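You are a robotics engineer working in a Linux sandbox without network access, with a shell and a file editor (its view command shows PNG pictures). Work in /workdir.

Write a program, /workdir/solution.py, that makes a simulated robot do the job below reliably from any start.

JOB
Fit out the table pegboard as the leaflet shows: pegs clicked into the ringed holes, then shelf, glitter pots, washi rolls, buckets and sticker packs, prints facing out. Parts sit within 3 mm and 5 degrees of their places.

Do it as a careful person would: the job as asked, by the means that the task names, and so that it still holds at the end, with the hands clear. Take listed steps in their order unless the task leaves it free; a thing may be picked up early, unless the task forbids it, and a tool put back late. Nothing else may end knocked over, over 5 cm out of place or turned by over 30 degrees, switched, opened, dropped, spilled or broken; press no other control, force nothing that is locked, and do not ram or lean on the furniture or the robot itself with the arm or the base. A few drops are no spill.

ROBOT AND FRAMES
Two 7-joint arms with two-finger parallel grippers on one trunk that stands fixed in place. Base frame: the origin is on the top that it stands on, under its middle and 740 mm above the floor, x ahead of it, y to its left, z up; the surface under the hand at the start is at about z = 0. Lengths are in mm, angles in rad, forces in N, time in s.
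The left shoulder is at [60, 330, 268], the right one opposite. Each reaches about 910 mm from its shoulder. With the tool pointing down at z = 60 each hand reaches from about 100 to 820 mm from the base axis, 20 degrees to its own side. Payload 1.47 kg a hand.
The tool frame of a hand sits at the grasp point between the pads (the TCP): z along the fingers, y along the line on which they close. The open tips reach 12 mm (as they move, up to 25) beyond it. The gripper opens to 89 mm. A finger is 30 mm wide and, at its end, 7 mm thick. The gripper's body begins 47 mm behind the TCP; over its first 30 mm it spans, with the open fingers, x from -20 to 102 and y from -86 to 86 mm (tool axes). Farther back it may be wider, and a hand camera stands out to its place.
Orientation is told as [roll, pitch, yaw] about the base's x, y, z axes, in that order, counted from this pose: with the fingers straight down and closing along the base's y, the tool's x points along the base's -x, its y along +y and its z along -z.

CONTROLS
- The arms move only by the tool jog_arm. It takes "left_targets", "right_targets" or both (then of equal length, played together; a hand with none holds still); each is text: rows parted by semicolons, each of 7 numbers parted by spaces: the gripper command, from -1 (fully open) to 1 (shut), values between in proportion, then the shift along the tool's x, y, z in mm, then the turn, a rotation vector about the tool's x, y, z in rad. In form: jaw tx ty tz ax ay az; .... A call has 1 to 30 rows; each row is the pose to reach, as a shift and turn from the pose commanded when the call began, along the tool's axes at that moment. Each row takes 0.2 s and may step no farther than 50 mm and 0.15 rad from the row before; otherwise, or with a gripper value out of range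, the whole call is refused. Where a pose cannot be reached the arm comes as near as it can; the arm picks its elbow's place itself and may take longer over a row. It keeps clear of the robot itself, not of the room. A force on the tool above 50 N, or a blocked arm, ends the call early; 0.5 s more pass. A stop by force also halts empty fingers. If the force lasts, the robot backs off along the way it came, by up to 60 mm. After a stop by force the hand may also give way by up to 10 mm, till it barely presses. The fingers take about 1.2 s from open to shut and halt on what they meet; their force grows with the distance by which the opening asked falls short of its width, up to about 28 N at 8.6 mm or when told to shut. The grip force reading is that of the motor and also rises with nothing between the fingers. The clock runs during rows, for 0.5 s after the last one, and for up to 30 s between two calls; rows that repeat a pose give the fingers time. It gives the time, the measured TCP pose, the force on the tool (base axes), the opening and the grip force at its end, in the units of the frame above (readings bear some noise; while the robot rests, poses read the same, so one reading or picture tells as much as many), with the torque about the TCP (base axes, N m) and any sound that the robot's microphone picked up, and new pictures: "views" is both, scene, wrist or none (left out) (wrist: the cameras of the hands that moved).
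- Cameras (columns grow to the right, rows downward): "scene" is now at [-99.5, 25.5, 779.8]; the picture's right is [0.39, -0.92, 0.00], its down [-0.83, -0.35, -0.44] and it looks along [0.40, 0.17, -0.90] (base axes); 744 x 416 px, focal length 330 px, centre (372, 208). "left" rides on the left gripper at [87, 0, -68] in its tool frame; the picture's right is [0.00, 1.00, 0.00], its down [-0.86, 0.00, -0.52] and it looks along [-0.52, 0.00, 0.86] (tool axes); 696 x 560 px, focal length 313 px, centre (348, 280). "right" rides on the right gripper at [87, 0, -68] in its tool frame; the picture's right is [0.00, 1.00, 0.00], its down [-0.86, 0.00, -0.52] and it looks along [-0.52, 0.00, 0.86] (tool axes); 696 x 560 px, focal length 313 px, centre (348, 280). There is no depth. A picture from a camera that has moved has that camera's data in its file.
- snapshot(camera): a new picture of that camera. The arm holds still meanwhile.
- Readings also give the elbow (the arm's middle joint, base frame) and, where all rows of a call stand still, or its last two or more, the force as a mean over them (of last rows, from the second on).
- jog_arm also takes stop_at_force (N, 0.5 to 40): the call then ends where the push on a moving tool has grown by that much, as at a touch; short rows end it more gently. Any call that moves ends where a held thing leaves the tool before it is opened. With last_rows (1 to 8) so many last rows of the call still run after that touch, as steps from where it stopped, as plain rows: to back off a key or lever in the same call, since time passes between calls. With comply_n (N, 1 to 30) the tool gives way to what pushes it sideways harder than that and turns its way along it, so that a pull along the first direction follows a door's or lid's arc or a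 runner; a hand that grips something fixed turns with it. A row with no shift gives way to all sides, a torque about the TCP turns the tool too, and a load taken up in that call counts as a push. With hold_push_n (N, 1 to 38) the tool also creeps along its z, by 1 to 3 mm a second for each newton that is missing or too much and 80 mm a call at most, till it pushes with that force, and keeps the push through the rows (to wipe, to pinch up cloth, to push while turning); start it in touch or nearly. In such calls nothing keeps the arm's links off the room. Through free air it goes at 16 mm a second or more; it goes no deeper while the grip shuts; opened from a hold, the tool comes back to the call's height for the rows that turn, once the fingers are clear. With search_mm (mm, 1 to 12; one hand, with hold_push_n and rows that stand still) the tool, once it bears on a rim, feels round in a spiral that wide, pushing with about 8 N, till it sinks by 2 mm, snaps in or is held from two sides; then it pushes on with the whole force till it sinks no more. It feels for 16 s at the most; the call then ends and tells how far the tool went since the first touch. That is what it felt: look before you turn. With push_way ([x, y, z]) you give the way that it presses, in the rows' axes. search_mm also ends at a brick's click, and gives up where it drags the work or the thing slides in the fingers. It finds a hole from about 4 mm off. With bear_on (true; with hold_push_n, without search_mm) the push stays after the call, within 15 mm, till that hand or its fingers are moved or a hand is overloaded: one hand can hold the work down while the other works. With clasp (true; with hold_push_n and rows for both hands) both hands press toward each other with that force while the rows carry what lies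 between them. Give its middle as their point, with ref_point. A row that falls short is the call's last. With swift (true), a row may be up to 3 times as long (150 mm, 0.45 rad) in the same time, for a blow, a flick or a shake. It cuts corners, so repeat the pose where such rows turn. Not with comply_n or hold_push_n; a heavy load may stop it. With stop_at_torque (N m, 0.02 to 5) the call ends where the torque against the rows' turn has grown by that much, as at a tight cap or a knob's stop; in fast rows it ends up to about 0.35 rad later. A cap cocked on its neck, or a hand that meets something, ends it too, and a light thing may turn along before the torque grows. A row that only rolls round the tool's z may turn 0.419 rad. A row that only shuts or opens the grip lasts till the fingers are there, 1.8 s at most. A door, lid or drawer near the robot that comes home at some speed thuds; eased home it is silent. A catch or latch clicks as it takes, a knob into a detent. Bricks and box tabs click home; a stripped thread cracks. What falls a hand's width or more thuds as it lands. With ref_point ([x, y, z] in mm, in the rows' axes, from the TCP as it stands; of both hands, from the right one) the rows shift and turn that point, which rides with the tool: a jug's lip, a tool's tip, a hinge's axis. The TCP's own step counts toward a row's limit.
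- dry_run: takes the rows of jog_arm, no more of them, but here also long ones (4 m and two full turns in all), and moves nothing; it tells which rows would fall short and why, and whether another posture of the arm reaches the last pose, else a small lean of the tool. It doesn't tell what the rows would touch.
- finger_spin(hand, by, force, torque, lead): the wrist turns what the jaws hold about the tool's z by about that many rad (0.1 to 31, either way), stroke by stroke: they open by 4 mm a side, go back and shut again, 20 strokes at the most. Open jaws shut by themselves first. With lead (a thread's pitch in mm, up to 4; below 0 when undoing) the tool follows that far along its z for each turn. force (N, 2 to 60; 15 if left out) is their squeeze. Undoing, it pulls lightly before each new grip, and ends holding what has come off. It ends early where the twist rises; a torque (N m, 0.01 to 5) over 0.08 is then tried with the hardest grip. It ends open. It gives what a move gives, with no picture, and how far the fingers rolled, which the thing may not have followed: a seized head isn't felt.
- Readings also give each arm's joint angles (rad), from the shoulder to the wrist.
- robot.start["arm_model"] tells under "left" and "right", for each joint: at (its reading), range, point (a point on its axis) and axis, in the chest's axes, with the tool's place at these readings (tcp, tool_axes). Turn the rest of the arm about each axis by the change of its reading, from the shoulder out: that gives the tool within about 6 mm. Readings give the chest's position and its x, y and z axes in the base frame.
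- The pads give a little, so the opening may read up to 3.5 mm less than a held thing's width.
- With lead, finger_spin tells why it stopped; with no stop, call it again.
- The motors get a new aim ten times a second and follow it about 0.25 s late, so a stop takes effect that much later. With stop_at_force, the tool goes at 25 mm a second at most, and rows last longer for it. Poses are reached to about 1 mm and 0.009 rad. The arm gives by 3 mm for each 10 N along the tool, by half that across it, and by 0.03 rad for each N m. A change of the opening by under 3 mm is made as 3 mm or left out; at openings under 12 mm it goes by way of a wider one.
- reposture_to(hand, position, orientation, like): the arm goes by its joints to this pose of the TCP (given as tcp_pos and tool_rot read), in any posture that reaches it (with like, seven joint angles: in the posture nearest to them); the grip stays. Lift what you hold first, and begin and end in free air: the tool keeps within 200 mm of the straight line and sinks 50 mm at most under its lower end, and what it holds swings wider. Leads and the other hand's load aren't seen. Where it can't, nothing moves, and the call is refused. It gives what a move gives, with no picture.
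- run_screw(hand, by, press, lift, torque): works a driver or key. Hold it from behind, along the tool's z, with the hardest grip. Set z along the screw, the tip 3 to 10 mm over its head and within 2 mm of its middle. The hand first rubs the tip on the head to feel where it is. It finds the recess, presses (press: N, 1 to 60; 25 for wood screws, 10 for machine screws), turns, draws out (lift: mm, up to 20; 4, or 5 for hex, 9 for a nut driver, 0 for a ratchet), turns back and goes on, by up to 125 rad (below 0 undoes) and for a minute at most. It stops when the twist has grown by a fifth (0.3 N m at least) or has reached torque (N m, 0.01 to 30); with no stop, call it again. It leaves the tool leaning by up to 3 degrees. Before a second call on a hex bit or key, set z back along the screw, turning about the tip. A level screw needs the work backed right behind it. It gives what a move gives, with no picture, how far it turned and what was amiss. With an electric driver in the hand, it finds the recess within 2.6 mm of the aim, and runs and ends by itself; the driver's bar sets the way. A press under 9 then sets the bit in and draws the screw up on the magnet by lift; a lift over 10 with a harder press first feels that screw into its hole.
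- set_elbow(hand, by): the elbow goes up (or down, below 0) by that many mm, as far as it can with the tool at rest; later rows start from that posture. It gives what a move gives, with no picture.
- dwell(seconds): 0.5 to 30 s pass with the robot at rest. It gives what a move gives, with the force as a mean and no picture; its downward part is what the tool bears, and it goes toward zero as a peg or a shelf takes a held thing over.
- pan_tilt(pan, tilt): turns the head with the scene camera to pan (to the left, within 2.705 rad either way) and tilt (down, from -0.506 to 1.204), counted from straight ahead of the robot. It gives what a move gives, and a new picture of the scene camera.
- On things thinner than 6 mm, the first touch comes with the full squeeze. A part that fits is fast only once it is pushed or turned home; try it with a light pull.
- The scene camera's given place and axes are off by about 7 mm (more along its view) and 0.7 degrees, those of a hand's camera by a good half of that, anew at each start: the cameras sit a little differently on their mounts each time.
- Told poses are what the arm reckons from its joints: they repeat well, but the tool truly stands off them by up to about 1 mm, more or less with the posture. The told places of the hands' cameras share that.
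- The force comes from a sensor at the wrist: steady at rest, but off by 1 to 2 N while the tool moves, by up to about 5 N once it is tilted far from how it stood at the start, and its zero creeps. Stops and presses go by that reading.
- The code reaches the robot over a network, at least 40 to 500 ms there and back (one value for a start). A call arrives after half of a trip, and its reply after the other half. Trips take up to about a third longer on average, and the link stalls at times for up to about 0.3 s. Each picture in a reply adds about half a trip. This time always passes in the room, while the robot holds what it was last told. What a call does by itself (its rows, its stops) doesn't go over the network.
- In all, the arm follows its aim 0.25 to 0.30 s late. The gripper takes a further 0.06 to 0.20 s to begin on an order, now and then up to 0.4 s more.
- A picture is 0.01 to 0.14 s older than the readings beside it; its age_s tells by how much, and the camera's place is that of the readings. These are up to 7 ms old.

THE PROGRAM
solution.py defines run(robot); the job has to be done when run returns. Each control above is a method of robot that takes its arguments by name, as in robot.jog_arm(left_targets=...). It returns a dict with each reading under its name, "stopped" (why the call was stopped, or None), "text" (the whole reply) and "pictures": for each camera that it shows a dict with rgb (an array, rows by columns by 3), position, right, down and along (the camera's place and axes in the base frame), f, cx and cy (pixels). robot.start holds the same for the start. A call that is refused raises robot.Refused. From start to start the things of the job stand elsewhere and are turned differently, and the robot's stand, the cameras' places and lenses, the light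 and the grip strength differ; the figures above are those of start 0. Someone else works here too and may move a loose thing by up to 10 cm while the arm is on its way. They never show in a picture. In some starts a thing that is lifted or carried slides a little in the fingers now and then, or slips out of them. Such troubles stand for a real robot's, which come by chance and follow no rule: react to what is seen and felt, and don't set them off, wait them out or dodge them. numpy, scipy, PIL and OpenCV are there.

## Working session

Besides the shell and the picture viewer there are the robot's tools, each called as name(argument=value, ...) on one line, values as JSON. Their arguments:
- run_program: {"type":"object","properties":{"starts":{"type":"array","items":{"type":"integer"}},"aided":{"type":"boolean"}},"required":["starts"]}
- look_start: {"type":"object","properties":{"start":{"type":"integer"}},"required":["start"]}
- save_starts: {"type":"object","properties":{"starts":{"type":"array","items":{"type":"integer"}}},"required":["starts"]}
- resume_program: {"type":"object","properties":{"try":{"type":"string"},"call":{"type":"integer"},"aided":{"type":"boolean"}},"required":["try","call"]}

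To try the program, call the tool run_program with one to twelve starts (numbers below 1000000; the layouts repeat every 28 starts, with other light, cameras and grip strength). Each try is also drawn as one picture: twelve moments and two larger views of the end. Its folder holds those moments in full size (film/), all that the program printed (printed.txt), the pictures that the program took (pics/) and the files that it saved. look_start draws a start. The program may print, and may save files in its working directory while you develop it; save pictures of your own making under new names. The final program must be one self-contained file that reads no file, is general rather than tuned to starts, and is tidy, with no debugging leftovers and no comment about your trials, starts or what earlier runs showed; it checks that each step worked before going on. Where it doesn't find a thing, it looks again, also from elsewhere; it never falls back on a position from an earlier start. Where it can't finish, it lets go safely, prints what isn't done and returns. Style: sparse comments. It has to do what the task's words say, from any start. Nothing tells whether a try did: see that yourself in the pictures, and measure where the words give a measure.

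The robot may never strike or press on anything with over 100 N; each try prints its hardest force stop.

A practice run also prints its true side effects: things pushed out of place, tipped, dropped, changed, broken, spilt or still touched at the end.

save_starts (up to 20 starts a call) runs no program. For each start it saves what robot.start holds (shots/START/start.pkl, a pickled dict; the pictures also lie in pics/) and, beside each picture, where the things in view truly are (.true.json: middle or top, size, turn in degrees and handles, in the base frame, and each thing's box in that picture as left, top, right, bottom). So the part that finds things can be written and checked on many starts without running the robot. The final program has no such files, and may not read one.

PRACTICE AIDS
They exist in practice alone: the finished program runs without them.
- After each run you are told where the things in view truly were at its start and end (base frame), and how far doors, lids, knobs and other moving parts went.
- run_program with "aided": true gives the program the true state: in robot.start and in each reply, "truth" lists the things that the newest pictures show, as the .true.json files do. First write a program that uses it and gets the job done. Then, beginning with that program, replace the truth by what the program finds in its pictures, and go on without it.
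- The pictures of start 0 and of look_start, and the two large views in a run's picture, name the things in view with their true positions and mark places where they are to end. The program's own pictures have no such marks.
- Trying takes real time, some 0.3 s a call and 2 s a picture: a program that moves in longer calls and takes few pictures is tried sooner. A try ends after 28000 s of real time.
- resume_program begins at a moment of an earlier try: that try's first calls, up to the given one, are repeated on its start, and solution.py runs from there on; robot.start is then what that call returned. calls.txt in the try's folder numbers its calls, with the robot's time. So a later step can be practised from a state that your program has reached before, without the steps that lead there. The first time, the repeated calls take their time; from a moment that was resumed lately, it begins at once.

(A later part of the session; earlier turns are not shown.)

```bash
cd /workdir && cat parts/10_geom.py parts/20_arm.py
```

```text
"""Fits out the table pegboard: pegs, shelf, glitter pots, washi rolls, buckets and sticker packs."""
import copy
import itertools
import warnings
from collections import namedtuple
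from functools import partial

import cv2
import numpy as np
from scipy.optimize import least_squares
from scipy.spatial.transform import Rotation

HANDS = ("left", "right")
OTHER = {"left": "right", "right": "left"}
SIDE = {"left": 1.0, "right": -1.0}
X, Y, Z = np.eye(3)
DEG = np.pi / 180
norm = np.linalg.norm


class Trouble(Exception):
    """A step did not work; it may be tried again."""


class Refusal(Trouble):
    pass


# ---------------------------------------------------------------- poses (4 x 4, mm)

def unit(v):
    return np.asarray(v, float) / (norm(v, axis=-1, keepdims=True) + 1e-12)


def heading(angle):
    return np.array([np.cos(angle), np.sin(angle), 0.0])


def shift(v):
    T = np.eye(4)
    T[:3, 3] = v
    return T


def turn(rotvec):
    T = np.eye(4)
    T[:3, :3] = cv2.Rodrigues(np.array(rotvec, float))[0]
    return T


def frame(origin, z, x):
    z = unit(z)
    x = unit(x - z * np.dot(x, z))
    T = shift(origin)
    T[:3, :3] = np.stack([x, np.cross(z, x), z], 1)
    return T


def inv(T):
    out = np.eye(4)
    out[:3, :3] = T[:3, :3].T
    out[:3, 3] = -T[:3, :3].T @ T[:3, 3]
    return out


def apply(T, points):
    return np.asarray(points, float) @ np.swapaxes(T[..., :3, :3], -1, -2) + (T[..., None, :3, 3] if T.ndim > 2 else T[:3, 3])


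def rotvec_of(T):
    return Rotation.from_matrix(T[..., :3, :3]).as_rotvec()


def angle_between(a, b):
    return float(np.arccos(np.clip(np.dot(unit(a), unit(b)), -1, 1)))


def gap(A, B):
    return float(norm(A[:3, 3] - B[:3, 3])), float(norm(rotvec_of(inv(A) @ B)))


def blend(A, B, s):
    T = A @ turn(rotvec_of(inv(A) @ B) * s)
    T[:3, 3] = A[:3, 3] * (1 - s) + B[:3, 3] * s
    return T


def line(poses, step=12.0, twist=0.08):
    out = [poses[0]]
    for A, B in zip(poses, poses[1:]):
        d, a = gap(A, B)
        n = max(1, int(np.ceil(max(d / step, a / twist))))
        out += [blend(A, B, (i + 1) / n) for i in range(n)]
    return np.array(out)


def wrap(angle, period=2 * np.pi):
    return (angle + period / 2) % period - period / 2


# ---------------------------------------------------------------- arm model

SHOULDER = {h: np.array([60.0, 330.0 * SIDE[h], 268.0]) for h in HANDS}
JOINT_SIGN = {"left": np.array([-1.0, 1, -1, 1, -1, 1, -1]), "right": np.ones(7)}
JOINT_LOW = np.array([-3.054, -2.024, -3.054, -0.052, -3.054, -1.0, -3.054])
JOINT_HIGH = np.array([3.054, 2.059, 3.054, 2.96, 3.054, 3.106, 3.054])
UPPER_ARM, FOREARM, WRIST = np.array([[52.5, 0, 293.0], [-77.5, 0, 342.5], [-76.0, 0, 246.8]])
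FLANGE = np.diag([-1.0, -1.0, 1.0])
FULL_OPEN = 89.0

UPPER_BALLS = np.array([[0, 0, 90, 62], [0, 0, 170, 60], [20, 0, 235, 66], [52.5, 0, 293, 82]], float)
KEEP_OUT = np.array([[52.5 * f, 0, 293 * f, 124] for f in np.linspace(0, 1, 6)])
FORE_BALLS = np.array([[-55, 0, 65, 64], [-77.5, 0, 135, 54], [-77.5, 0, 190, 54], [-77.5, 0, 245, 62],
                       [-77.5, 0, 295, 68], [-77.5, 0, 342.5, 70]], float)
WRIST_BALLS = np.array([[-38, 0, 0, 52], [-76, 0, 0, 52], [-76, 0, 45, 52], [-76, 0, 80, 48]], float)


def about(axis, angle):
    angle = np.asarray(angle, float)
    i, j = (axis + 1) % 3, (axis + 2) % 3
    R = np.zeros(angle.shape + (3, 3))
    R[..., axis, axis] = 1
    R[..., i, i] = R[..., j, j] = np.cos(angle)
    R[..., j, i] = np.sin(angle)
    R[..., i, j] = -np.sin(angle)
    return R


def links(hand, q):
    """Frames of the upper arm, forearm, wrist and tool."""
    q = np.asarray(q, float) * JOINT_SIGN[hand]
    F = np.zeros((4,) + q.shape[:-1] + (4, 4))
    F[..., 3, 3] = 1
    R, P = F[..., :3, :3], F[..., :3, 3]
    R[0] = about(2, q[..., 0]) @ about(1, q[..., 1]) @ about(2, q[..., 2])
    R[1] = R[0] @ about(1, q[..., 3])
    R[2] = R[1] @ about(2, q[..., 4]) @ about(1, q[..., 5])
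    R[3] = R[2] @ about(2, q[..., 6]) @ FLANGE
    P[0] = SHOULDER[hand]
    for i, link in enumerate((UPPER_ARM, FOREARM, WRIST)):
        P[i + 1] = P[i] + R[i] @ link
    return F


def jacobian(hand, Q):
    F = links(hand, Q)
    R, P = F[..., :3, :3], F[..., :3, 3]
    second = about(2, Q[:, 0] * JOINT_SIGN[hand][0])[:, :, 1]
    axes = np.stack([second * 0 + Z, second, R[0, :, :, 2], R[0, :, :, 1], R[1, :, :, 2], R[2, :, :, 1], R[2, :, :, 2]], 1)
    axes = axes * JOINT_SIGN[hand][:, None]
    lever = P[3][:, None] - np.swapaxes(P[[0, 0, 0, 1, 2, 2, 3]], 0, 1)
    return np.swapaxes(np.concatenate([np.cross(axes, lever) / 1000, axes], 2), 1, 2), F[3]


def nimbleness(hand, Q):
    """Zero for a posture in which there is a way that the tool can't move."""
    J = jacobian(hand, Q)[0]
    return np.sqrt(np.maximum(np.linalg.eigvalsh(J @ np.swapaxes(J, 1, 2))[:, 0], 0))


def unlike(hand, a, b):
    """About the angle by which two postures differ; joints that stand in line may make up for each other."""
    return norm((links(hand, a) - links(hand, b))[:3, ..., :3, :3], axis=(-1, -2)).max(0) / np.sqrt(2)


def joint_room(Q):
    return np.minimum(Q - JOINT_LOW, JOINT_HIGH - Q).min(-1)


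def postures(hand, T, count=60):
    """Joint angles that reach T, sampled over the last joint."""
    q7 = np.linspace(JOINT_LOW[6], JOINT_HIGH[6], count)
    R6 = T[:3, :3] @ FLANGE @ about(2, -q7)
    reach = T[:3, 3] - R6 @ WRIST - SHOULDER[hand]
    a, b = norm(UPPER_ARM), norm(FOREARM)
    bend = ((reach ** 2).sum(1) - a * a - b * b) / (2 * a * b)
    q4 = np.arccos(np.clip(bend, -1, 1)) + np.arcsin(UPPER_ARM[0] / a) - np.arcsin(FOREARM[0] / b)
    in4 = about(1, -q4) @ UPPER_ARM + FOREARM
    in6 = np.einsum("nji,nj->ni", R6, reach)
    sine = -in6[:, 1] / in4[:, 0]
    ok = (abs(bend) < 0.96) & (abs(sine) < 1)
    q7, R6, q4, in4, in6, sine = (v[ok] for v in (q7, R6, q4, in4, in6, sine))
    found = []
    for q5 in (np.arcsin(sine), wrap(np.pi - np.arcsin(sine))):
        q6 = wrap(np.arctan2(in4[:, 0] * np.cos(q5), in4[:, 2]) - np.arctan2(in6[:, 0], in6[:, 2]))
        R = R6 @ about(1, -q6) @ about(2, -q5) @ about(1, -q4)
        for s in (1, -1):
            found.append(np.stack([np.arctan2(s * R[:, 1, 2], s * R[:, 0, 2]), s * np.arccos(np.clip(R[:, 2, 2], -1, 1)),
                                   np.arctan2(s * R[:, 2, 1], -s * R[:, 2, 0]), q4, q5, q6, q7], 1))
    Q = np.vstack(found) * JOINT_SIGN[hand]
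    return Q[joint_room(Q) > 0.1]


def follow(hand, Q, path):
    """Postures along a tool path when the joints move least, from each of Q, and how far each gets."""
    Q, track, good = np.array(Q, float), [], []
    least = np.minimum(joint_room(Q) - 0.01, 0.06)
    for goal in path:
        ok = True
        for _ in range(2):
            J, T = jacobian(hand, Q)
            error = np.hstack([(goal[:3, 3] - T[:, :3, 3]) / 1000, rotvec_of(goal[:3, :3] @ np.swapaxes(T[:, :3, :3], 1, 2))])
            Jt = np.swapaxes(J, 1, 2)
            step = (Jt @ np.linalg.solve(J @ Jt + 1e-6 * np.eye(6), error[..., None]))[..., 0]
            Q = Q + np.clip(step, -0.5, 0.5)
            ok = ok & (abs(step).max(1) < 0.4)
        good.append(ok & (joint_room(Q) > least) & (norm(error[:, :3], axis=1) < 0.004) & (Q[:, 3] > 0.6))
        track.append(Q)
    return np.stack(track, 1), np.logical_and.accumulate(np.stack(good, 1), 1)


def fingertip(opening):
    return np.interp(opening, [40, 58, 75, 89], [25, 22, 17.5, 12])


def hand_balls(opening):
    """The gripper as balls (x, y, z, radius) in the tool frame."""
    tip, half = fingertip(opening), opening / 2
    knuckle = np.array([np.interp(opening, [0, 22, 58, 89], v) for v in ([43, 53, 67, 78], [-45, -50, -57, -67])])
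    pivot = np.array([half + 9, tip - 45])
    balls = []
    for s in (1, -1):
        balls += [(x, s * (half + 3.5), tip - d, 3.5) for x in (-12, -6, 0, 6, 12) for d in (3, 9)]
        balls += [(x, s * (half + 6.5), tip - d, 6.5) for x in (-9, 0, 9) for d in (17, 26, 35)]
        for f in (0, 0.35, 0.7, 1):
            y, z = pivot + (knuckle - pivot) * f
            balls += [(x, s * y, z, 9) for x in (-6, 6)]
        balls += [(x, s * y, -56, 10) for x in (-12, 7, 25) for y in (14, 42)]
        balls += [(6, s * 24, -78, 31), (2, s * 17, -110, 38), (0, s * 13, -140, 39)]
        balls += [(-50, s * 7, z, 14) for z in (-89, -108)]
    balls += [(92, 0, -78, 21), (70, 0, -92, 9), (55, 0, -102, 9)]
    return np.array(balls, float)


def placed(T, balls):
    centres = apply(T, balls[:, :3])
    return np.concatenate([centres, np.broadcast_to(balls[:, 3:], centres.shape[:-1] + (1,))], -1)


def arm_balls(F):
    return [placed(T, balls) for T, balls in zip(F, (UPPER_BALLS, FORE_BALLS, WRIST_BALLS))]


def ball_gap(a, b):
    return (norm(a[..., :, None, :3] - b[..., None, :, :3], axis=-1) - a[..., :, None, 3] - b[..., None, :, 3]).min((-1, -2))


def box(T, size):
    return T, np.array(size, float) / 2, False


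def drum(T, diameter, height):
    return T, np.array([diameter, diameter, height], float) / 2, True


def clearance(balls, solids):
    """Least distance from a set of balls (or each of several sets) to boxes and drums."""
    least = np.full(balls.shape[:-2], 200.0)
    low, high = (balls[..., :3] - balls[..., 3:]).reshape(-1, 3).min(0), (balls[..., :3] + balls[..., 3:]).reshape(-1, 3).max(0)
    for T, half, is_round in solids:
        extent = abs(T[:3, :3]) @ half + 60
        if (T[:3, 3] - extent > high).any() or (T[:3, 3] + extent < low).any():
            continue
        local = (balls[..., :3] - T[:3, 3]) @ T[:3, :3]
        a, b, c = local[..., 0], local[..., 1], abs(local[..., 2]) - half[2]
        if is_round:
            a = b = np.sqrt(a * a + b * b) - half[0]
            outside = np.maximum(a, 0) ** 2 + np.maximum(c, 0) ** 2
        else:
            a, b = abs(a) - half[0], abs(b) - half[1]
            outside = np.maximum(a, 0) ** 2 + np.maximum(b, 0) ** 2 + np.maximum(c, 0) ** 2
        distance = np.sqrt(outside) + np.minimum(np.maximum(np.maximum(a, b), c), 0)
        least = np.minimum(least, (distance - balls[..., 3]).min(-1))
    return least


def cast(origins, rays, solids, margin=0.0):
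    """How far each ray goes before it meets one of the solids."""
    origins, rays = np.broadcast_arrays(origins, rays)
    depth = np.full(rays.shape[:-1], 1e4)
    for T, half, is_round in solids:
        start, way, half = (origins - T[:3, 3]) @ T[:3, :3], rays @ T[:3, :3] + 1e-7, half + margin
        middle, span = -start / way, half / abs(way)
        if is_round:
            flat = (way[..., :2] ** 2).sum(-1, keepdims=True)
            middle[..., :2] = -(start * way)[..., :2].sum(-1, keepdims=True) / flat
            inside = half[0] ** 2 - ((start + way * middle)[..., :2] ** 2).sum(-1, keepdims=True)
            span[..., :2] = np.sqrt(np.maximum(inside, 0) / flat)
        near, far = np.maximum((middle - span).max(-1), 0), (middle + span).min(-1)
        depth = np.where(near < far, np.minimum(depth, near), depth)
    return depth
```

```bash
cd /workdir && cat parts/30_rig.py parts/40_shapes.py
```

```text
# ---------------------------------------------------------------- moving

LEVEL_TOOL = np.diag([-1.0, 1.0, -1.0])
COLUMN = {h: drum(shift(SHOULDER[h] * (1, 1, 0) + 165 * Z), 128, 330) for h in HANDS}
TRUNK = [drum(shift(150 * Z), 96, 300), box(shift((-85, 0, 530)), (230, 90, 660))]
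TABLE = box(shift(-100 * Z), (4000, 4000, 200))
CLUTTER = box(shift(-50 * Z), (4000, 4000, 200))
PARK = {h: np.array([1.3 * SIDE[h], -0.15, 0, 1.55, 0, 1.7, 0]) * JOINT_SIGN[h] for h in HANDS}
JOINT_COST = np.array([1.0, 1.2, 0.9, 0.8, 0.6, 0.7, 0.35])
JOINT_SPREAD = np.array([1.0, 0.8, 1.0, 0.8, 1.2, 1.0, 1.2])
JOINT_RANGE = np.maximum(JOINT_LOW + 0.12, [-9, -9, -9, 0.75, -9, -9, -9]), JOINT_HIGH - 0.12
ROOM, STRIDE, TWIST = 20.0, 36.0, 0.12
NO_LOAD = np.zeros((0, 4))
HAND_BULK = np.array([[0, 0, -10, 25], [0, 0, -90, 55], [92, 0, -78, 30], [0, 0, -170, 60], [0, 0, -247, 70]], float)
Move = namedtuple("Move", "cost hand index path first last")


class Rig:
    """The robot together with a model of the room; plans and makes moves that keep clear."""

    def __init__(self, robot):
        self.robot = robot
        self.now = robot.start
        self.solids = {"floors": [TABLE]}
        self.asked = dict.fromkeys(HANDS, FULL_OPEN)
        self.load = dict.fromkeys(HANDS, NO_LOAD)
        self.over_table = None
        self.random = np.random.default_rng(0)
        self.clicks = 0

    def call(self, control, **arguments):
        try:
            reply = getattr(self.robot, control)(**arguments)
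        except self.robot.Refused as refusal:
            raise Refusal(f"{control} was refused: {refusal}") from None
        self.now = {**self.now, **reply}
        self.clicks += "heard: snap" in reply.get("text", "")
        return reply

    def tool(self, hand):
        T = shift(self.now[hand + "_tcp_pos"])
        T[:3, :3] = Rotation.from_euler("xyz", self.now[hand + "_tool_rot"]).as_matrix() @ LEVEL_TOOL
        return T

    def joints(self, hand):
        return np.array(self.now[hand + "_joint angles"])

    def opening(self, hand):
        return self.now[hand + "_opening"]

    def force(self, hand):
        return np.array(self.now[hand + "_contact_force"])

    def room(self, ignore=()):
        return [solid for name, group in self.solids.items() if name not in ignore for solid in group]

    def tool_balls(self, hand):
        return np.vstack([hand_balls(self.opening(hand)), self.load[hand]])

    def body(self, hand, q=None, balls=None):
        F = links(hand, self.joints(hand) if q is None else q)
        return np.vstack(arm_balls(F) + [placed(F[3], self.tool_balls(hand) if balls is None else balls)])

    def barred(self, hand, q=None, balls=None):
        """The room that an arm denies the other: the controller keeps a wide berth of the upper arm."""
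        q = self.joints(hand) if q is None else q
        return np.vstack([self.body(hand, q, balls), placed(links(hand, q)[0], KEEP_OUT)])

    def hand_room(self, poses, balls, ignore=()):
        """Clearance of the hand at each pose; it may come close to what things stand on."""
        balls = placed(np.asarray(poses), balls)
        room = clearance(balls, self.room((*ignore, "floors")) + TRUNK + list(COLUMN.values()))
        return np.where(clearance(balls, self.solids["floors"]) > 0.4, room, -1)

    def arm_room(self, hand, Q, balls, other=None):
        """Clearance of the links from the room, and of the whole arm from the rest of the robot and from singular postures."""
        F = links(hand, Q)
        upper, fore, wrist = arm_balls(F)
        tool = placed(F[3], balls)
        lower = np.concatenate([fore[..., 2:, :], wrist], -2)
        whole = np.concatenate([upper[..., 1:, :], fore, wrist], -2)
        least = np.minimum(clearance(whole, self.room() + TRUNK + [COLUMN[OTHER[hand]]]), clearance(fore, [CLUTTER]))
        least = np.minimum(least, np.minimum(clearance(lower, [COLUMN[hand]]) + 12, (nimbleness(hand, Q) - 0.03) * 600))
        least = np.minimum(least, ball_gap(np.concatenate([wrist, tool[..., ::2, :]], -2), upper) + 5)
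        least = np.minimum(least, ball_gap(tool[..., ::2, :], fore[..., :4, :]) + 10)
        other = self.barred(OTHER[hand]) if other is None else other
        mine = np.concatenate([whole, tool], -2)
        flat = mine.reshape(-1, 4)
        near = ((other[:, :3] > flat[:, :3].min(0) - 240) & (other[:, :3] < flat[:, :3].max(0) + 240)).all(1)
        if near.any():
            least = np.minimum(least, ball_gap(mine, other[near]) - 5)
        return least

    @staticmethod
    def strain(hand, Q, near):
        """How awkward each posture is, and how far from the posture near."""
        nimble, elbow = nimbleness(hand, Q), links(hand, Q)[1][:, 2, 3]
        return (0.35 * abs(Q - near) @ JOINT_COST + 6 * np.maximum(0.45 - joint_room(Q), 0) + 30 * np.maximum(0.08 - nimble, 0)
                + np.maximum(480 - elbow, 0) / 120 + 0.6 * np.maximum(abs(Q[:, [0, 2, 4]]) - 1.7, 0).sum(1))

    def posture(self, hand, path, balls, near, other=None):
        """(cost, first posture, last posture) of the best way for the arm to take the tool along a path."""
        path = line(path, 30, 0.12)
        Q = postures(hand, path[-1])
        if not len(Q):
            return None
        cost = self.strain(hand, Q, near)
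        order = np.argsort(cost)[:40]
        room = self.arm_room(hand, Q[order], balls, other)
        order, room = order[room > 5], room[room > 5]
        if not len(order):
            return None
        cost = cost[order] + np.maximum(30 - room, 0) / 20
        best = np.argsort(cost)[:8]
        tracks, ok = follow(hand, Q[order[best]], path[::-1])
        for track, c in zip(tracks[ok[:, -1]], cost[best][ok[:, -1]]):
            if self.arm_room(hand, track, balls, other).min() > 5:
                return c + 6 * max(0.3 - joint_room(track).min(), 0), track[-1], track[0]
        return None

    def rate(self, hand, paths, balls, margin, ignore=(), near=None, costs=0.0, other=None):
        """For each tool path what its tightness costs, and a guess of its whole cost; infinite where it won't do."""
        near = self.joints(hand) if near is None else near
        reach = norm(paths[..., :3, 3] - 247 * paths[..., :3, 2] - SHOULDER[hand], axis=-1)
        index = np.flatnonzero(((reach < 730) & (reach > 140)).all(1))
        tight, guess = np.full((2, len(paths)), np.inf)
        if len(index):
            room = self.hand_room(paths[index], balls, ignore).min(1)
            if other is not None:
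                room[ball_gap(placed(paths[index, 0], HAND_BULK), other) < 0] = -1
            tight[index] = np.where(room > margin, np.maximum(margin + 11 - room, 0) / 6 + np.maximum(3 - room, 0), np.inf)
        tight += costs
        for n in np.argsort(tight + np.maximum(reach.max(1) - 520, 0) / 100)[:min(70, np.isfinite(tight).sum())]:
            Q = postures(hand, paths[n, len(paths[n]) // 2], 30)
            if len(Q):
                guess[n] = tight[n] + self.strain(hand, Q, near).min()
        return tight, guess

    def choose(self, hand, paths, balls, margin, ignore=(), near=None, costs=0.0, other=None, tries=5):
        """The best of several tool paths: clear of the room and easy on the arm."""
        paths, near = np.asarray(paths), self.joints(hand) if near is None else near
        other = self.barred(OTHER[hand]) if other is None else other
        tight, guess = self.rate(hand, paths, balls, margin, ignore, near, costs, other)
        best, failures = None, 0
        for n in np.argsort(guess)[:np.isfinite(guess).sum()]:
            if failures > tries or best and guess[n] > best.cost - 0.15:
                break
            found = self.hand_room(line(paths[n]), balls, ignore).min() > margin and self.posture(hand, paths[n], balls, near, other)
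            if not found:
                failures += 1
            elif best is None or tight[n] + found[0] < best.cost:
                best = Move(tight[n] + found[0], hand, n, paths[n], *found[1:])
        return best

    def can_follow(self, hand, path, balls=None):
        track, ok = follow(hand, self.joints(hand)[None], line([self.tool(hand)] + list(path), 20))
        return bool(ok[0, -1]) and self.arm_room(hand, track[0], self.tool_balls(hand) if balls is None else balls).min() > 0

    def route(self, hand, goal):
        """A way to the posture goal; a load is carried low and over the table, if it can be."""
        for leeway in (0, 90, 1000) if len(self.load[hand]) else (1000,):
            way = self.connect(hand, goal, leeway)
            if way is not None:
                return way
        raise Trouble("no clear way for the arm")

    def connect(self, hand, goal, leeway):
        """A short clear way through joint space, in small steps: two trees grow from its ends till they meet."""
        start, balls, other = self.joints(hand), self.tool_balls(hand), self.barred(OTHER[hand])
        solids = self.room() + TRUNK + list(COLUMN.values())
        ends = links(hand, np.array([start, goal]))[3]
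        corners = np.vstack([ends[:, :3, 3] - 25, ends[:, :3, 3] + (25, 25, 70), self.over_table])

        def room(Q):
            T = links(hand, Q)[3]
            least = np.minimum(clearance(placed(T, balls), solids), self.arm_room(hand, Q, balls, other) + 10)
            inside = (T[:, :3, 3] > corners.min(0) - leeway) & (T[:, :3, 3] < corners.max(0) + leeway)
            return np.where(inside.all(1), least, -50)

        at_ends = np.minimum(room(np.array([start, goal])), ROOM) - 2

        def reach(a, b):
            """The last clear posture on the line from a to b."""
            Q = np.linspace(a, b, int(abs(a - b) @ JOINT_COST / 0.05) + 2)
            need = np.minimum(ROOM, np.minimum(at_ends[0] + 25 * abs(Q - start) @ JOINT_COST, at_ends[1] + 25 * abs(Q - goal) @ JOINT_COST))
            for first in range(1, len(Q), 16):
                clear = room(Q[first:first + 16]) >= need[first:first + 16]
                if not clear.all():
                    return Q[max(first + np.argmin(clear) - 3, 0)]
            return b

        def grow(tree, target):
            branch = tree[np.argmin(norm((np.array([branch[-1] for branch in tree]) - target) * JOINT_COST, axis=1))]
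            tree.append(branch + [reach(branch[-1], target)])
            return tree[-1][-1]

        trees = [[[start]], [[goal]]]
        for tree, T in zip(trees, ends):
            for way in (Z, -T[:3, 2], Z - X, -X):
                track, ok = follow(hand, tree[0], [shift(unit(way) * d) @ T for d in range(25, 175, 25)])
                for q in track[ok][1::2]:
                    grow(tree, q)
        for n in range(400 if leeway > 100 else 200):
            target = start + (goal - start) * self.random.random() + self.random.normal(0, min(0.2 + n / 60, 1.1), 7) * JOINT_SPREAD
            node = grow(trees[n % 2], np.clip(target, *JOINT_RANGE)) if n else start
            if grow(trees[1 - n % 2], node) is node:
                break
        else:
            return None
        way = (trees[0][-1] if n else [start]) + trees[1][-1][::-1]
        for _ in range(40 * (len(way) > 2)):
            marks = np.r_[0, np.cumsum(norm(np.diff(way, axis=0) * JOINT_COST, axis=1))]
            cut = np.sort(np.clip(self.random.uniform(-0.2, 1.2, 2), 0, 1)) * marks[-1]
            a, b = np.array([np.interp(cut, marks, joint) for joint in np.transpose(way)]).T
            if norm((a - b) * JOINT_COST) < cut[1] - cut[0] - 0.05 and reach(a, b) is b:
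                way = [q for q, m in zip(way, marks) if m < cut[0]] + [a, b] + [q for q, m in zip(way, marks) if m > cut[1]]
        return np.vstack([self.steps(hand, a, b) for a, b in zip(way, way[1:]) if abs(a - b).max() > 1e-6] or [goal[None]])

    @staticmethod
    def steps(hand, a, b):
        T = links(hand, np.linspace(a, b, 13))[3]
        distance, angle = np.max([gap(A, B) for A, B in zip(T, T[1:])], 0) * 12
        return np.linspace(a, b, int(max(distance / STRIDE, angle / TWIST, abs(a - b).max() / 0.16)) + 2)[1:]

    def swing_elbow(self, hand, q):
        T = links(hand, q)[3]
        with warnings.catch_warnings():
            warnings.simplefilter("ignore")
            orientation = Rotation.from_matrix(T[:3, :3] @ LEVEL_TOOL).as_euler("xyz")
        self.call("reposture_to", hand=hand, position=T[:3, 3].tolist(), orientation=orientation.tolist(), like=q.tolist())

    def travel(self, hand, goal, end=None):
        """To the posture goal. The tool goes by rows; where the elbow strays from the plan it is set right."""
        balls, way, troubles = self.tool_balls(hand), self.route(hand, goal), 0
        while len(way):
            path = links(hand, way)[3]
            track, ok = (v[0] for v in follow(hand, self.joints(hand)[None], path))
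            stray = unlike(hand, track, way)
            ok &= (stray < 0.55) & (self.arm_room(hand, track, balls) > np.minimum(self.arm_room(hand, way, balls) - 4, 8))
            count = len(way) if ok.all() else int(np.argmin(ok))
            arrives = count == len(way) and stray[-1] < 0.25
            if count and not arrives:
                space = clearance(placed(path[:count], balls), self.room())
                count = int(np.argmax(np.minimum(space, 90) + 200 * stray[:count])) + 1
            if count == len(way) and end is not None:
                path[-1] = end
            if count:
                self.jog(hand, path[:count], step=STRIDE + 5, rest=2 * arrives)
                self.expect(hand, path[count - 1])
            if arrives:
                break
            try:
                self.swing_elbow(hand, way[max(count - 1, 0)])
                self.expect(hand, path[max(count - 1, 0)])
                astray = unlike(hand, self.joints(hand), way[max(count - 1, 0)]) > 0.3
            except Refusal:
                astray = True
            troubles += astray
            if troubles > 3:
                raise Trouble(f"the {hand} arm does not take the posture")
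            way = self.route(hand, goal) if astray else way[max(count, 1):]

    def expect(self, hand, T):
        if not self.now["stopped"] and 4 < gap(self.tool(hand), T)[0] < 20:
            self.jog(hand, [T], step=15, rest=1)
        distance, angle = gap(self.tool(hand), T)
        if self.now["stopped"] or distance > 6 or angle > 0.06:
            raise Trouble(f"the {hand} arm did not get through ({self.now['stopped']})")

    def parked(self, hand):
        return unlike(hand, self.joints(hand), PARK[hand]) < 0.35

    def park(self, hand):
        if not self.parked(hand):
            self.travel(hand, np.r_[PARK[hand][:6], np.clip(self.joints(hand)[6], -2.2, 2.2)])

    def make_way(self, hand):
        """Parks the other arm, and this one first if it blocks that."""
        try:
            self.park(OTHER[hand])
        except Trouble:
            self.park(hand)
            self.park(OTHER[hand])

    def jog(self, hand, path=(), opening=None, step=25.0, rest=0, **options):
        """Take the tool along straight lines through the poses of path, then rest for some rows."""
        if opening is not None:
            self.asked[hand] = float(np.clip(opening, 0, FULL_OPEN))
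        jaw = 1 - 2 * self.asked[hand] / FULL_OPEN
        base = self.tool(hand)
        poses = list(line([base] + list(path), step, TWIST + 0.02)[1:])
        if poses and step > 20:
            poses.insert(-1, blend(([base] + poses)[-2], poses[-1], 0.75))
        poses += (poses[-1:] or [base]) * max(rest, 0 if poses else 1)
        while poses:
            part, poses = [inv(base) @ T for T in poses[:30]], poses[30:]
            rows = ";".join(" ".join(f"{v:.4f}" for v in (jaw, *T[:3, 3], *rotvec_of(T))) for T in part)
            self.call("jog_arm", **{hand + "_targets": rows}, **options)
            base = base @ part[-1]
            if self.now["stopped"] or gap(self.tool(hand), base)[0] > 20:
                break
        return self.now["stopped"]

    def come_to_rest(self):
        for _ in range(4):
            before = [self.tool(hand) for hand in HANDS]
            self.call("dwell", seconds=0.5)
            if all(d < 0.25 and a < 0.0025 for d, a in map(gap, before, map(self.tool, HANDS))):
                break

# ---------------------------------------------------------------- shapes

def ring_of(count):
    angles = (np.arange(count) + 0.5) * 2 * np.pi / count
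    return np.stack([np.cos(angles), np.sin(angles), 0 * angles], 1)


def columns(*parts):
    parts = [np.atleast_2d(np.array(p, float)) for p in parts]
    return np.hstack([np.broadcast_to(p, (max(map(len, parts)), p.shape[1])) for p in parts])


def rim(centre, radius, count, face=Z, wall=True):
    """Edge samples (point, tangent, the normals on either side) of a level circle."""
    out = ring_of(count)
    return columns(centre + radius * out, np.cross(Z, out), face, out if wall else face)


def edge(a, b, one, other, count):
    a, b = np.array(a, float), np.array(b, float)
    return columns(a + (b - a) * ((np.arange(count) + 0.5) / count)[:, None], unit(b - a), one, other)


def cuboid(size, centre=(0, 0, 0), spacing=8.0):
    half, axes, rows = np.array(size, float) / 2, np.eye(3), []
    for i, s, t in itertools.product(range(3), (1, -1), (1, -1)):
        one, other = s * axes[i - 1], t * axes[i - 2]
        middle = centre + (one + other) * half
        rows.append(edge(middle - axes[i] * half, middle + axes[i] * half, one, other, int(size[i] / spacing + 0.5)))
    return np.vstack(rows)


def tube(centre, heights, radii):
    """Flank samples (point on the axis, axis, radius, slope) of an upright cylinder or cone."""
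    heights, radii = np.array(heights, float), np.broadcast_to(radii, len(heights))
    slope = (radii[-1] - radii[0]) / (heights[-1] - heights[0])
    return columns(centre + heights[:, None] * Z, Z, radii[:, None], slope)


def wall(height, radius, count):
    return columns(height * Z + radius * ring_of(count), ring_of(count))


def moved(T, rows):
    rows = rows.reshape(len(rows), -1, 3) @ T[:3, :3].T
    rows[:, 0] += T[:3, 3]
    return rows.reshape(len(rows), -1)


class Shape:
    """How a kind of thing looks and how much room it takes, in its own frame."""

    def __init__(self, edges, patches, solids=(), tubes=(), rests=(), spacing=6.0, sure=0.5):
        self.edges = np.vstack(edges)
        self.rests, self.spacing, self.sure = rests, spacing, sure
        self.tubes = np.vstack([np.zeros((0, 8)), *tubes])
        self.patches = patches
        self.solids = list(solids)

    def outline(self, eyes):
        """Points and tangents of the outline as seen from each eye, and which of them face it."""
        eyes = eyes[:, None]
        point, tangent, one, other = np.split(self.edges, 4, 1)
        sight = unit(eyes - point)
        facing = [np.maximum((sight * one).sum(2), (sight * other).sum(2)) > 0.08]
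        points, tangents = [np.broadcast_to(point, sight.shape)], [np.broadcast_to(tangent, sight.shape)]
        centre, axis, radius, slope = np.split(self.tubes, [3, 6, 7], 1)
        along = ((eyes - centre) * axis).sum(2, keepdims=True)
        across = eyes - centre - along * axis
        cosine = (radius + slope * along) / (norm(across, axis=2, keepdims=True) + 1e-9)
        for s in (1, -1):
            out = cosine * unit(across) + s * np.sqrt(np.clip(1 - cosine ** 2, 0, 1)) * np.cross(axis, unit(across))
            points.append(centre + radius * out)
            tangents.append(axis + slope * out)
            facing.append(abs(cosine[..., 0]) < 0.8)
        return np.concatenate(points, 1), np.concatenate(tangents, 1), np.concatenate(facing, 1)

    def at(self, pose):
        return [(pose @ T, half, is_round) for T, half, is_round in self.solids]

    def balls(self):
        rows = []
        for T, half, is_round in self.solids:
            radius = np.clip(half.min(), 5, 15)
            inner = np.maximum(half - radius, 0)
            grid = np.array(list(itertools.product(*(np.linspace(-h, h, int(np.ceil(h / radius)) + 1) for h in inner))))
            if is_round:
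                grid[:, :2] *= np.minimum(1, inner[0] / (norm(grid[:, :2], axis=1, keepdims=True) + 1e-9))
            rows.append(columns(apply(T, grid), radius * 1.2))
        return np.vstack(rows)


# The board's frame sits on its face at the middle hole of the lowest row: x into it, y left, z up.
PITCH, LOWEST_ROW = 70.0, 100.0
RINGED = [(0, 0), (1, 0), (2, 0), (4, 1), (6, 1), (0, 2), (2, 2), (4, 3), (6, 3)]
OUT_OF_BOARD = frame((0, 0, 0), -X, Z)


def hole(column, row):
    return np.array([0.0, (3 - column) * PITCH, row * PITCH])


def board_shape():
    edges, patches = [], {"teal": [], "dark": [], "yellow": [], "white": []}
    for place in itertools.product(range(7), range(4)):
        T = shift(hole(*place)) @ OUT_OF_BOARD
        edges.append(moved(T, rim(0 * Z, 11.2 if place in RINGED else 6.15, 12, wall=False)))
        if place in RINGED:
            patches["teal"].append(moved(T, columns(8.7 * ring_of(4), Z)))
        else:
            patches["dark"].append(moved(T, columns(0 * Z, Z)))
        patches["yellow" if place[1] % 2 else "white"].append(moved(T, columns(26 * ring_of(4), Z)))
    solids = [box(shift((150, 0, 100.5)), (303, 526, 311))]
    for y in (251, -251):
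        solids += [box(shift((54, y, -78)), (112, 18, 46)), box(shift((3, y, -95)), (174, 35, 12))]
    return Shape(edges, {name: np.vstack(rows) for name, rows in patches.items()}, solids)


HOLES = np.array([hole(*place) for place in itertools.product(range(7), range(4))])
BOARD = board_shape()
BOARD_AFAR = Shape([BOARD.edges], {"dark": columns(HOLES, -X),
                                   "yellow": BOARD.patches["yellow"], "white": BOARD.patches["white"],
                                   **{f"{name} end {s}": columns([(0, s * y, z) for y in ys for z in (55, 85, 195, 225)], -X)
                                      for name, ys in (("yellow", (190, 230)), ("other", (256,))) for s in (1, -1)}})
OVER_TABLE = [(-400, -400, -100), (-60, 400, 130)]
BACK_WALL = box(shift((460, 0, 400)), (600, 4000, 2000))
LEAFLET = box(shift((-72, -525, -100)) @ turn(Y * 30 * DEG) @ shift((100, 0, 165)), (204, 470, 350))
CLOTHES = box(shift((-330, -900, -100)), (520, 860, 110))
```

```bash
cd /workdir && cat parts/45_kinds.py
```

```text
Grasp = namedtuple("Grasp", "pose width gape cost")
MAKESHIFT = 5.0
DOWN = frame((0, 0, 0), -Z, X)
UPRIGHT, ON_SIDE, OVER = np.eye(4), turn(Y * np.pi / 2), turn(X * np.pi)


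def spins(count):
    return np.array([turn(Z * 2 * np.pi * k / count) for k in range(count)])


ROUND = np.vstack([spins(24), OVER @ spins(24)])


def grasps(points, tilts, bite, width, gape, cost=0.0, turns=(0, 180), axes=np.eye(4)):
    """The tool comes down the z of axes, tilted about the line on which it closes; its tips pass each point by bite."""
    return [Grasp(shift(p) @ axes @ turn(Z * a * DEG) @ turn(Y * t * DEG) @ DOWN @ shift((bite - fingertip(width)) * Z), width, gape, cost)
            for p, t, a in itertools.product(points, tilts, turns)]


def pinches(points, depths, width, gape, cost=0.0, turns=(0, 180), axes=np.eye(4), tilts=(0, 22, 42, 60)):
    """Makeshift grasps: the lowest corners of the fingers pass each point by a depth, the greater the better."""
    return [Grasp(shift(p) @ axes @ turn(Z * a * DEG) @ shift(-depth * Z) @ turn(Y * t * DEG) @ DOWN @ shift((15 * np.sign(t), 0, -fingertip(width))),
                  width, gape, MAKESHIFT + cost + abs(t) / 40 + norm(p) / 50 + 1.5 * n)
            for p, t, a, (n, depth) in itertools.product(points, tilts, turns, enumerate(depths))]


def both(*values):
    return [s * v for v in values for s in ((1, -1) if v else (1,))]


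def resting(height, pose=np.eye(4), yaws=1, period=360):
    return [turn(Z * k * period / yaws * DEG) @ shift(height * Z) @ pose for k in range(yaws)]


class Kind(Shape):
    """A shape that can be handled: its grasps, its like poses, the ways it can rest and its way onto the board."""

    def __init__(self, edges, patches, solids, tubes=(), rests=(), spacing=6.0, sure=0.6, stands=None, lean=np.eye(4), **handling):
        super().__init__(edges, patches, solids, tubes, rests, spacing, sure)
        self.stands, self.lean = stands or rests, lean
        self.load = self.balls()
        self.grasps, self.pinches, self.twins = handling["grasps"], handling["pinches"], handling["twins"]
        self.falls, self.entry, self.lift = handling["falls"], handling["entry"], handling["lift"]

    def squared(self, pose):
        """A round thing that lies is given the spin at which its grasps come straight down."""
        return frame(pose[:3, 3], pose[:3, 2], -Z) if self.twins is ROUND and abs(pose[2, 2]) < 0.8 else pose

    def aligned(self, pose, to):
        """Of the poses in which the thing looks the same, the one that is turned least from to."""
        pose = max(pose @ self.twins, key=lambda T: np.trace(T[:3, :3].T @ to[:3, :3]))
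        return frame(pose[:3, 3], pose[:3, 2], to[:3, 0]) if self.twins is ROUND else pose


def points_on(xs, ys, zs, normal):
    return columns(np.array(list(itertools.product(xs, ys, zs)), float), normal)


def rectangle(length, width, height, count):
    corners = [(a * length / 2, b * width / 2, height) for a, b in ((1, 1), (-1, 1), (-1, -1), (1, -1))]
    return np.vstack([edge(corners[i - 1], corners[i], Z, Z, count) for i in range(4)])


def handle(count):
    angles = np.linspace(0.1, np.pi - 0.1, count)
    centres = np.stack([27.5 * np.cos(angles), 0 * angles, 4.7 + 41 * np.sin(angles)], 1)
    return columns(centres, unit(np.stack([-27.5 * np.sin(angles), 0 * angles, 41 * np.cos(angles)], 1)), 1.1, 0)


def tray(edges, wood, insert):
    border = [(x, y) for x in both(1) for y in both(0, 0.4, 0.8)] + [(x, y) for y in both(1) for x in both(0, 0.4, 0.8)]
    inner, outer = (columns([(*np.where(np.abs(p) == 1, TRAY_INSIDE + d, TRAY_INSIDE) * p, z) for p in border], Z) for d, z in ((-9, 6), (14, 0)))
    rims = [box(shift((x, 0, 6)), (5, 260, 13.5)) for x in both(137.5)] + [box(shift((0, y, 6)), (280, 5, 13.5)) for y in both(127.5)]
    return Shape([rectangle(*TRAY_INSIDE * 2, 12.5, 16), rectangle(279, 259, 12.5, 8), *edges], {"dim": inner, "light": outer, "wood": wood},
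                 rims + [insert], rests=resting(0, yaws=48), spacing=16, sure=0.6)


TRAY_FLOOR, BLOCK_TOP, TRAY_INSIDE = 6.0, 24.0, np.array([135.5, 125.5])
BLOCK, RACK = shift((60, 45, 0)), shift((95, 0, TRAY_FLOOR)) @ turn(Z * np.pi / 2)
SOCKETS = [BLOCK @ shift((x, y, 48.5)) for x in (-45, 0, 45) for y in (-45, 0, 45)]
PEG_TRAY = tray([moved(BLOCK, rectangle(120, 120, BLOCK_TOP, 14))], moved(BLOCK, points_on(both(22, 55), both(22, 55), [BLOCK_TOP], Z)),
                box(BLOCK @ shift(15 * Z), (120, 120, 19)))
RACK_TRAY = tray([moved(RACK @ shift(y * Y), rectangle(200, 8.5, 16, 10)[np.r_[10:20, 30:40]]) for y in both(7.75)],
                 moved(RACK, points_on(np.linspace(-94, 94, 11), both(7.75), [16], Z)), box(RACK @ shift(8 * Z), (200, 25, 17)))

PEG = Kind(
    [rim(s * 42.3 * Z, 5.5, 14, s * Z) for s in (1, -1)],
    {"own": np.vstack([wall(h, 6, 6) for h in (-36, -18, 0, 18, 36)])},
    [drum(np.eye(4), 12, 85)], [tube(0 * Z, np.linspace(-38, 38, 12), 6)],
    grasps=[g for tilts, cost in (([25], 0), ([12, 35], 0.3), ([-15, -25], 1.0)) for g in grasps([22.5 * Z], tilts, 17, 12, 28, cost, [0])]
    + grasps([12 * Z], [-66], -1.5, 12, 28, 3, [0]) + grasps([12 * Z], [-78], 1.5, 12, 28, 3, [0]),
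    pinches=pinches([z * Z for z in both(0, 18, 34)] + [46 * Z], (4, 0.5), 12, 20, 0, [0], ON_SIDE)
    + pinches([0 * Z], (4,), 85, 89, 3, both(90), ON_SIDE, (0, 22, -22, 42)) + grasps([30 * Z], [0], 10, 12, 28, MAKESHIFT, [0]),
    twins=ROUND, rests=[], spacing=5, sure=0.6, falls=[ON_SIDE] * 9 + [UPRIGHT],
    stands=resting(6, ON_SIDE, 4, 180), entry=[(-52, 0, 0)], lift=95)
PRESSES = [g for tilt in (0, *both(12, 22)) for g in grasps([42.5 * Z], [tilt], 0, 0, 0, abs(tilt) / 15, [0])]

POT = Kind(
    [rim(s * 22 * Z, 15, 22, s * Z) for s in (1, -1)],
    {"own": np.vstack([columns(s * 22 * Z + 9 * ring_of(5), s * Z) for s in (1, -1)] + [wall(h, 15, 8) for h in (-11, 11)]),
     "other": np.vstack([columns(36 * ring_of(8), s * Z) for s in (1, -1)])},
    [drum(np.eye(4), 30, 44)], [tube(0 * Z, np.linspace(-18, 18, 7), 15)],
    grasps=grasps([9 * Z], both(35), 10, 30, 43, 0, [0]) + grasps([9 * Z], both(22, 50), 10, 30, 43, 0.3, [0])
    + grasps([8 * Z], both(62), 6, 30, 43, 2, [0]),
    pinches=pinches([z * Z for z in both(0, 14)], (8, 1), 30, 40, 0, [0], ON_SIDE) + pinches([14 * Z], (6, 0), 30, 40, 0, [0], tilts=(0,))
    + pinches([y * Y for y in both(0, 12)], (6, -5), 44, 55, 0.5, [90], ON_SIDE, (0,)),
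    twins=ROUND, rests=resting(22), stands=resting(22) + resting(15, ON_SIDE, 4, 180), falls=[ON_SIDE, ON_SIDE, UPRIGHT],
    entry=[(-25, 0, 40), (0, 0, 12)], lift=60)

ROLL = Kind(
    [rim(s * 7.5 * Z, r, n, s * Z, r > 20) for s in (1, -1) for r, n in ((22, 24), (16.8, 16), (14.5, 16))],
    {"own": np.vstack([columns(s * 7.5 * Z + 19.3 * ring_of(10), s * Z) for s in (1, -1)] + [wall(0, 22, 10)]),
     "core": np.vstack([columns(s * 7.5 * Z + 15.7 * ring_of(12), s * Z) for s in (1, -1)]),
     "other": np.vstack([columns(34 * ring_of(8), s * Z) for s in (1, -1)])},
    [drum(np.eye(4), 44, 15)], [tube(0 * Z, (-3, 3), 22)],
    grasps=[g for tilts, bite, cost in (([0], 4.5, 0), (both(12), 3, 0.1), (both(24), 0.5, 0.8), ([-55], 8, 3))
            for g in grasps([0 * Z], tilts, bite, 44, 56, cost, [0])] + grasps([7 * X, -7 * X], [0], 4.5, 44, 56, 0.8, [0]),
    pinches=pinches([0 * Z], (5, -2), 44, 53, 0, [0]) + pinches([0 * Z], (7,), 44, 54, 0, [0], ON_SIDE, both(0, 22, 42))
    + pinches([0 * Z], (-6,), 15, 27, 0.5, [90], ON_SIDE, (0,)),
    twins=ROUND, rests=resting(7.5), spacing=3.5, falls=[ON_SIDE, UPRIGHT],
    entry=[(-54, 0, 8.5), (0, 0, 6)], lift=55)

BUCKET = Kind(
    [rim(10 * Z, 25.9, 28, wall=False), rim(-48 * Z, 21.4, 16, -Z)],
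    {"own": np.vstack([wall(h, r, 10) for h, r in ((-34, 22.5), (-21, 23.5), (5, 25.5))] + [columns(10 * Z + 25.4 * ring_of(10), Z)]),
     "dark": columns(10 * Z + 18 * ring_of(8), Z)},
    [drum(shift(-19 * Z), 51, 58), box(shift(29 * Z), (59, 5, 38))], [tube(0 * Z, np.linspace(-42, 2, 8), np.linspace(21.9, 25.3, 8)), handle(19)],
    grasps=[g for a in (0, *both(15, 30, 45, 67), 90) for t in both(*((45, 56, 68) if abs(a) < 50 else (68,)))
            for g in grasps([-(6 + 15 / np.sin(abs(t) * DEG)) * Z], [t], 11, 49.5, 70, abs(a) / 40 + abs(abs(t) - 56) / 40, [90 + a])],
    pinches=[g for a in range(0, 180, 20) for z, width in ((-8, 50), (-30, 46.5))
             for g in pinches([z * Z], (10,), width, 64, 0, (0, 180), turn(Z * a * DEG) @ ON_SIDE, (0, 25, 45))]
    + pinches([0 * Z], (8,), 51, 64, tilts=(0, 22)),
    twins=spins(2), rests=resting(48), spacing=4, sure=0.55,
    stands=resting(48, yaws=6, period=180) + resting(23.7, turn(Y * 86 * DEG) @ turn(Z * np.pi / 2), 6),
    falls=[turn(Y * a * DEG) @ turn(Z * b * DEG) for a in (0, 45, 85, 85) for b in range(0, 180, 30)],
    entry=[(-50, 0, 14), (0, 0, 12)], lift=60)
HANDLE = Shape([np.zeros((0, 12))], {}, tubes=[handle(41)])

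PACK = Kind(
    [cuboid((62, 4, 95), spacing=6)] + [moved(shift((0, s * 2, 33)) @ turn(-X * s * np.pi / 2), rim(0 * Z, 8.5, 12, wall=False)) for s in (1, -1)],
    {"own": np.vstack([points_on(both(16, 27), [2 * s], (42, 34, 26), s * Y) for s in (1, -1)]
                      + [points_on(both(28.5), [2 * s], (10, -10), s * Y) for s in (1, -1)]),
     "vivid": points_on((0, *both(18.6)), [-2], (2.6, -16), -Y), "own back": points_on((0, *both(18.6)), [2], (2.6, -16, -34.6), Y)},
    [box(np.eye(4), (62, 4, 95))],
    grasps=[g for tilts, bite, cost in (([0], 7, 0), (both(12), 5, 0.3), (both(22), 3, 0.8))
            for g in grasps([(x, 0, 39.5) for x in both(27)], tilts, bite, 4, 16, cost)],
    pinches=[g for s in (1, -1) for g in pinches([z * Z for z in both(0, 20, 38)], (7, 1.3), 62, 72, 0, both(90), turn(X * s * np.pi / 2))]
    + [g for p, axes in (((20, 0, 0), ON_SIDE), ((-20, 0, 0), inv(ON_SIDE)), ((0, 0, -36), OVER))
       for g in grasps([p], both(0, 25), 6, 4, 16, MAKESHIFT, axes=axes)],
    twins=spins(1), rests=[], sure=0.55, stands=[T for s in (1, -1) for T in resting(2, turn(X * s * np.pi / 2), 4)],
    falls=[turn(X * a * DEG) for a in both(90, 90, 90, 40)],
    lean=shift(41.5 * Z) @ turn(X * 12.5 * DEG) @ shift(-41.5 * Z), entry=[(-58, 0, 2.5), (0, 0, 2.5)], lift=45)

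SHELF = Kind(
    [cuboid((190, 54, 15), (0, 0, 4))] + [rim((x, 0, 11.5), 16, 20, wall=False) for x in (-60, 0, 60)],
    {"own": np.vstack([points_on(both(30, 86), (-19, 0, 19), [11.5], Z), points_on((-60, 0, 60), both(22), [11.5], Z),
                       points_on(both(0, 30, 60), (-19, 0, 19), [-3.5], -Z)] + [points_on(both(20, 55, 85), [27 * s], [4], s * Y) for s in (1, -1)]),
     "other": np.vstack([points_on(xs, ys, [4], s * Z) for xs, ys in ((both(0, 70), both(44)), (both(112), both(12))) for s in (1, -1)])},
    [box(shift(4 * Z), (190, 54, 15))] + [box(shift((x, 0, -7.5)), (10, 54, 8)) for x in both(83)],
    grasps=grasps([(x, 0, 4) for x in both(42)], [0, *both(18, 34)], 4.5, 54, 70)
    + grasps([(x, 0, 4) for x in both(42)], [0, *both(12)], 3, 54, 70, 2, axes=OVER)
    + [g._replace(cost=abs(t) / 50 + abs(x) / 60) for x in (0, *both(30)) for t in (0, *both(18, 36, 52))
       for g in grasps([(x, 16, 4)], [t], 11, 15, 34, axes=turn(-X * np.pi / 2))],
    pinches=[g for axes in (UPRIGHT, OVER) for g in pinches([(x, 0, 4) for x in both(0, 30, 60, 85)], (5, -2), 54, 65, 0, [0], axes, (0, 22, 42))],
    twins=spins(2), rests=resting(11.5, yaws=18, period=180), spacing=10, sure=0.67,
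    stands=resting(11.5, yaws=6, period=180) + resting(11.5, OVER, 4, 180) + resting(27, turn(X * np.pi / 2), 4, 180),
    falls=[UPRIGHT, UPRIGHT, OVER, turn(X * np.pi / 2)],
    entry=[(-60, 0, 18), (0, 0, 12)], lift=60)
```

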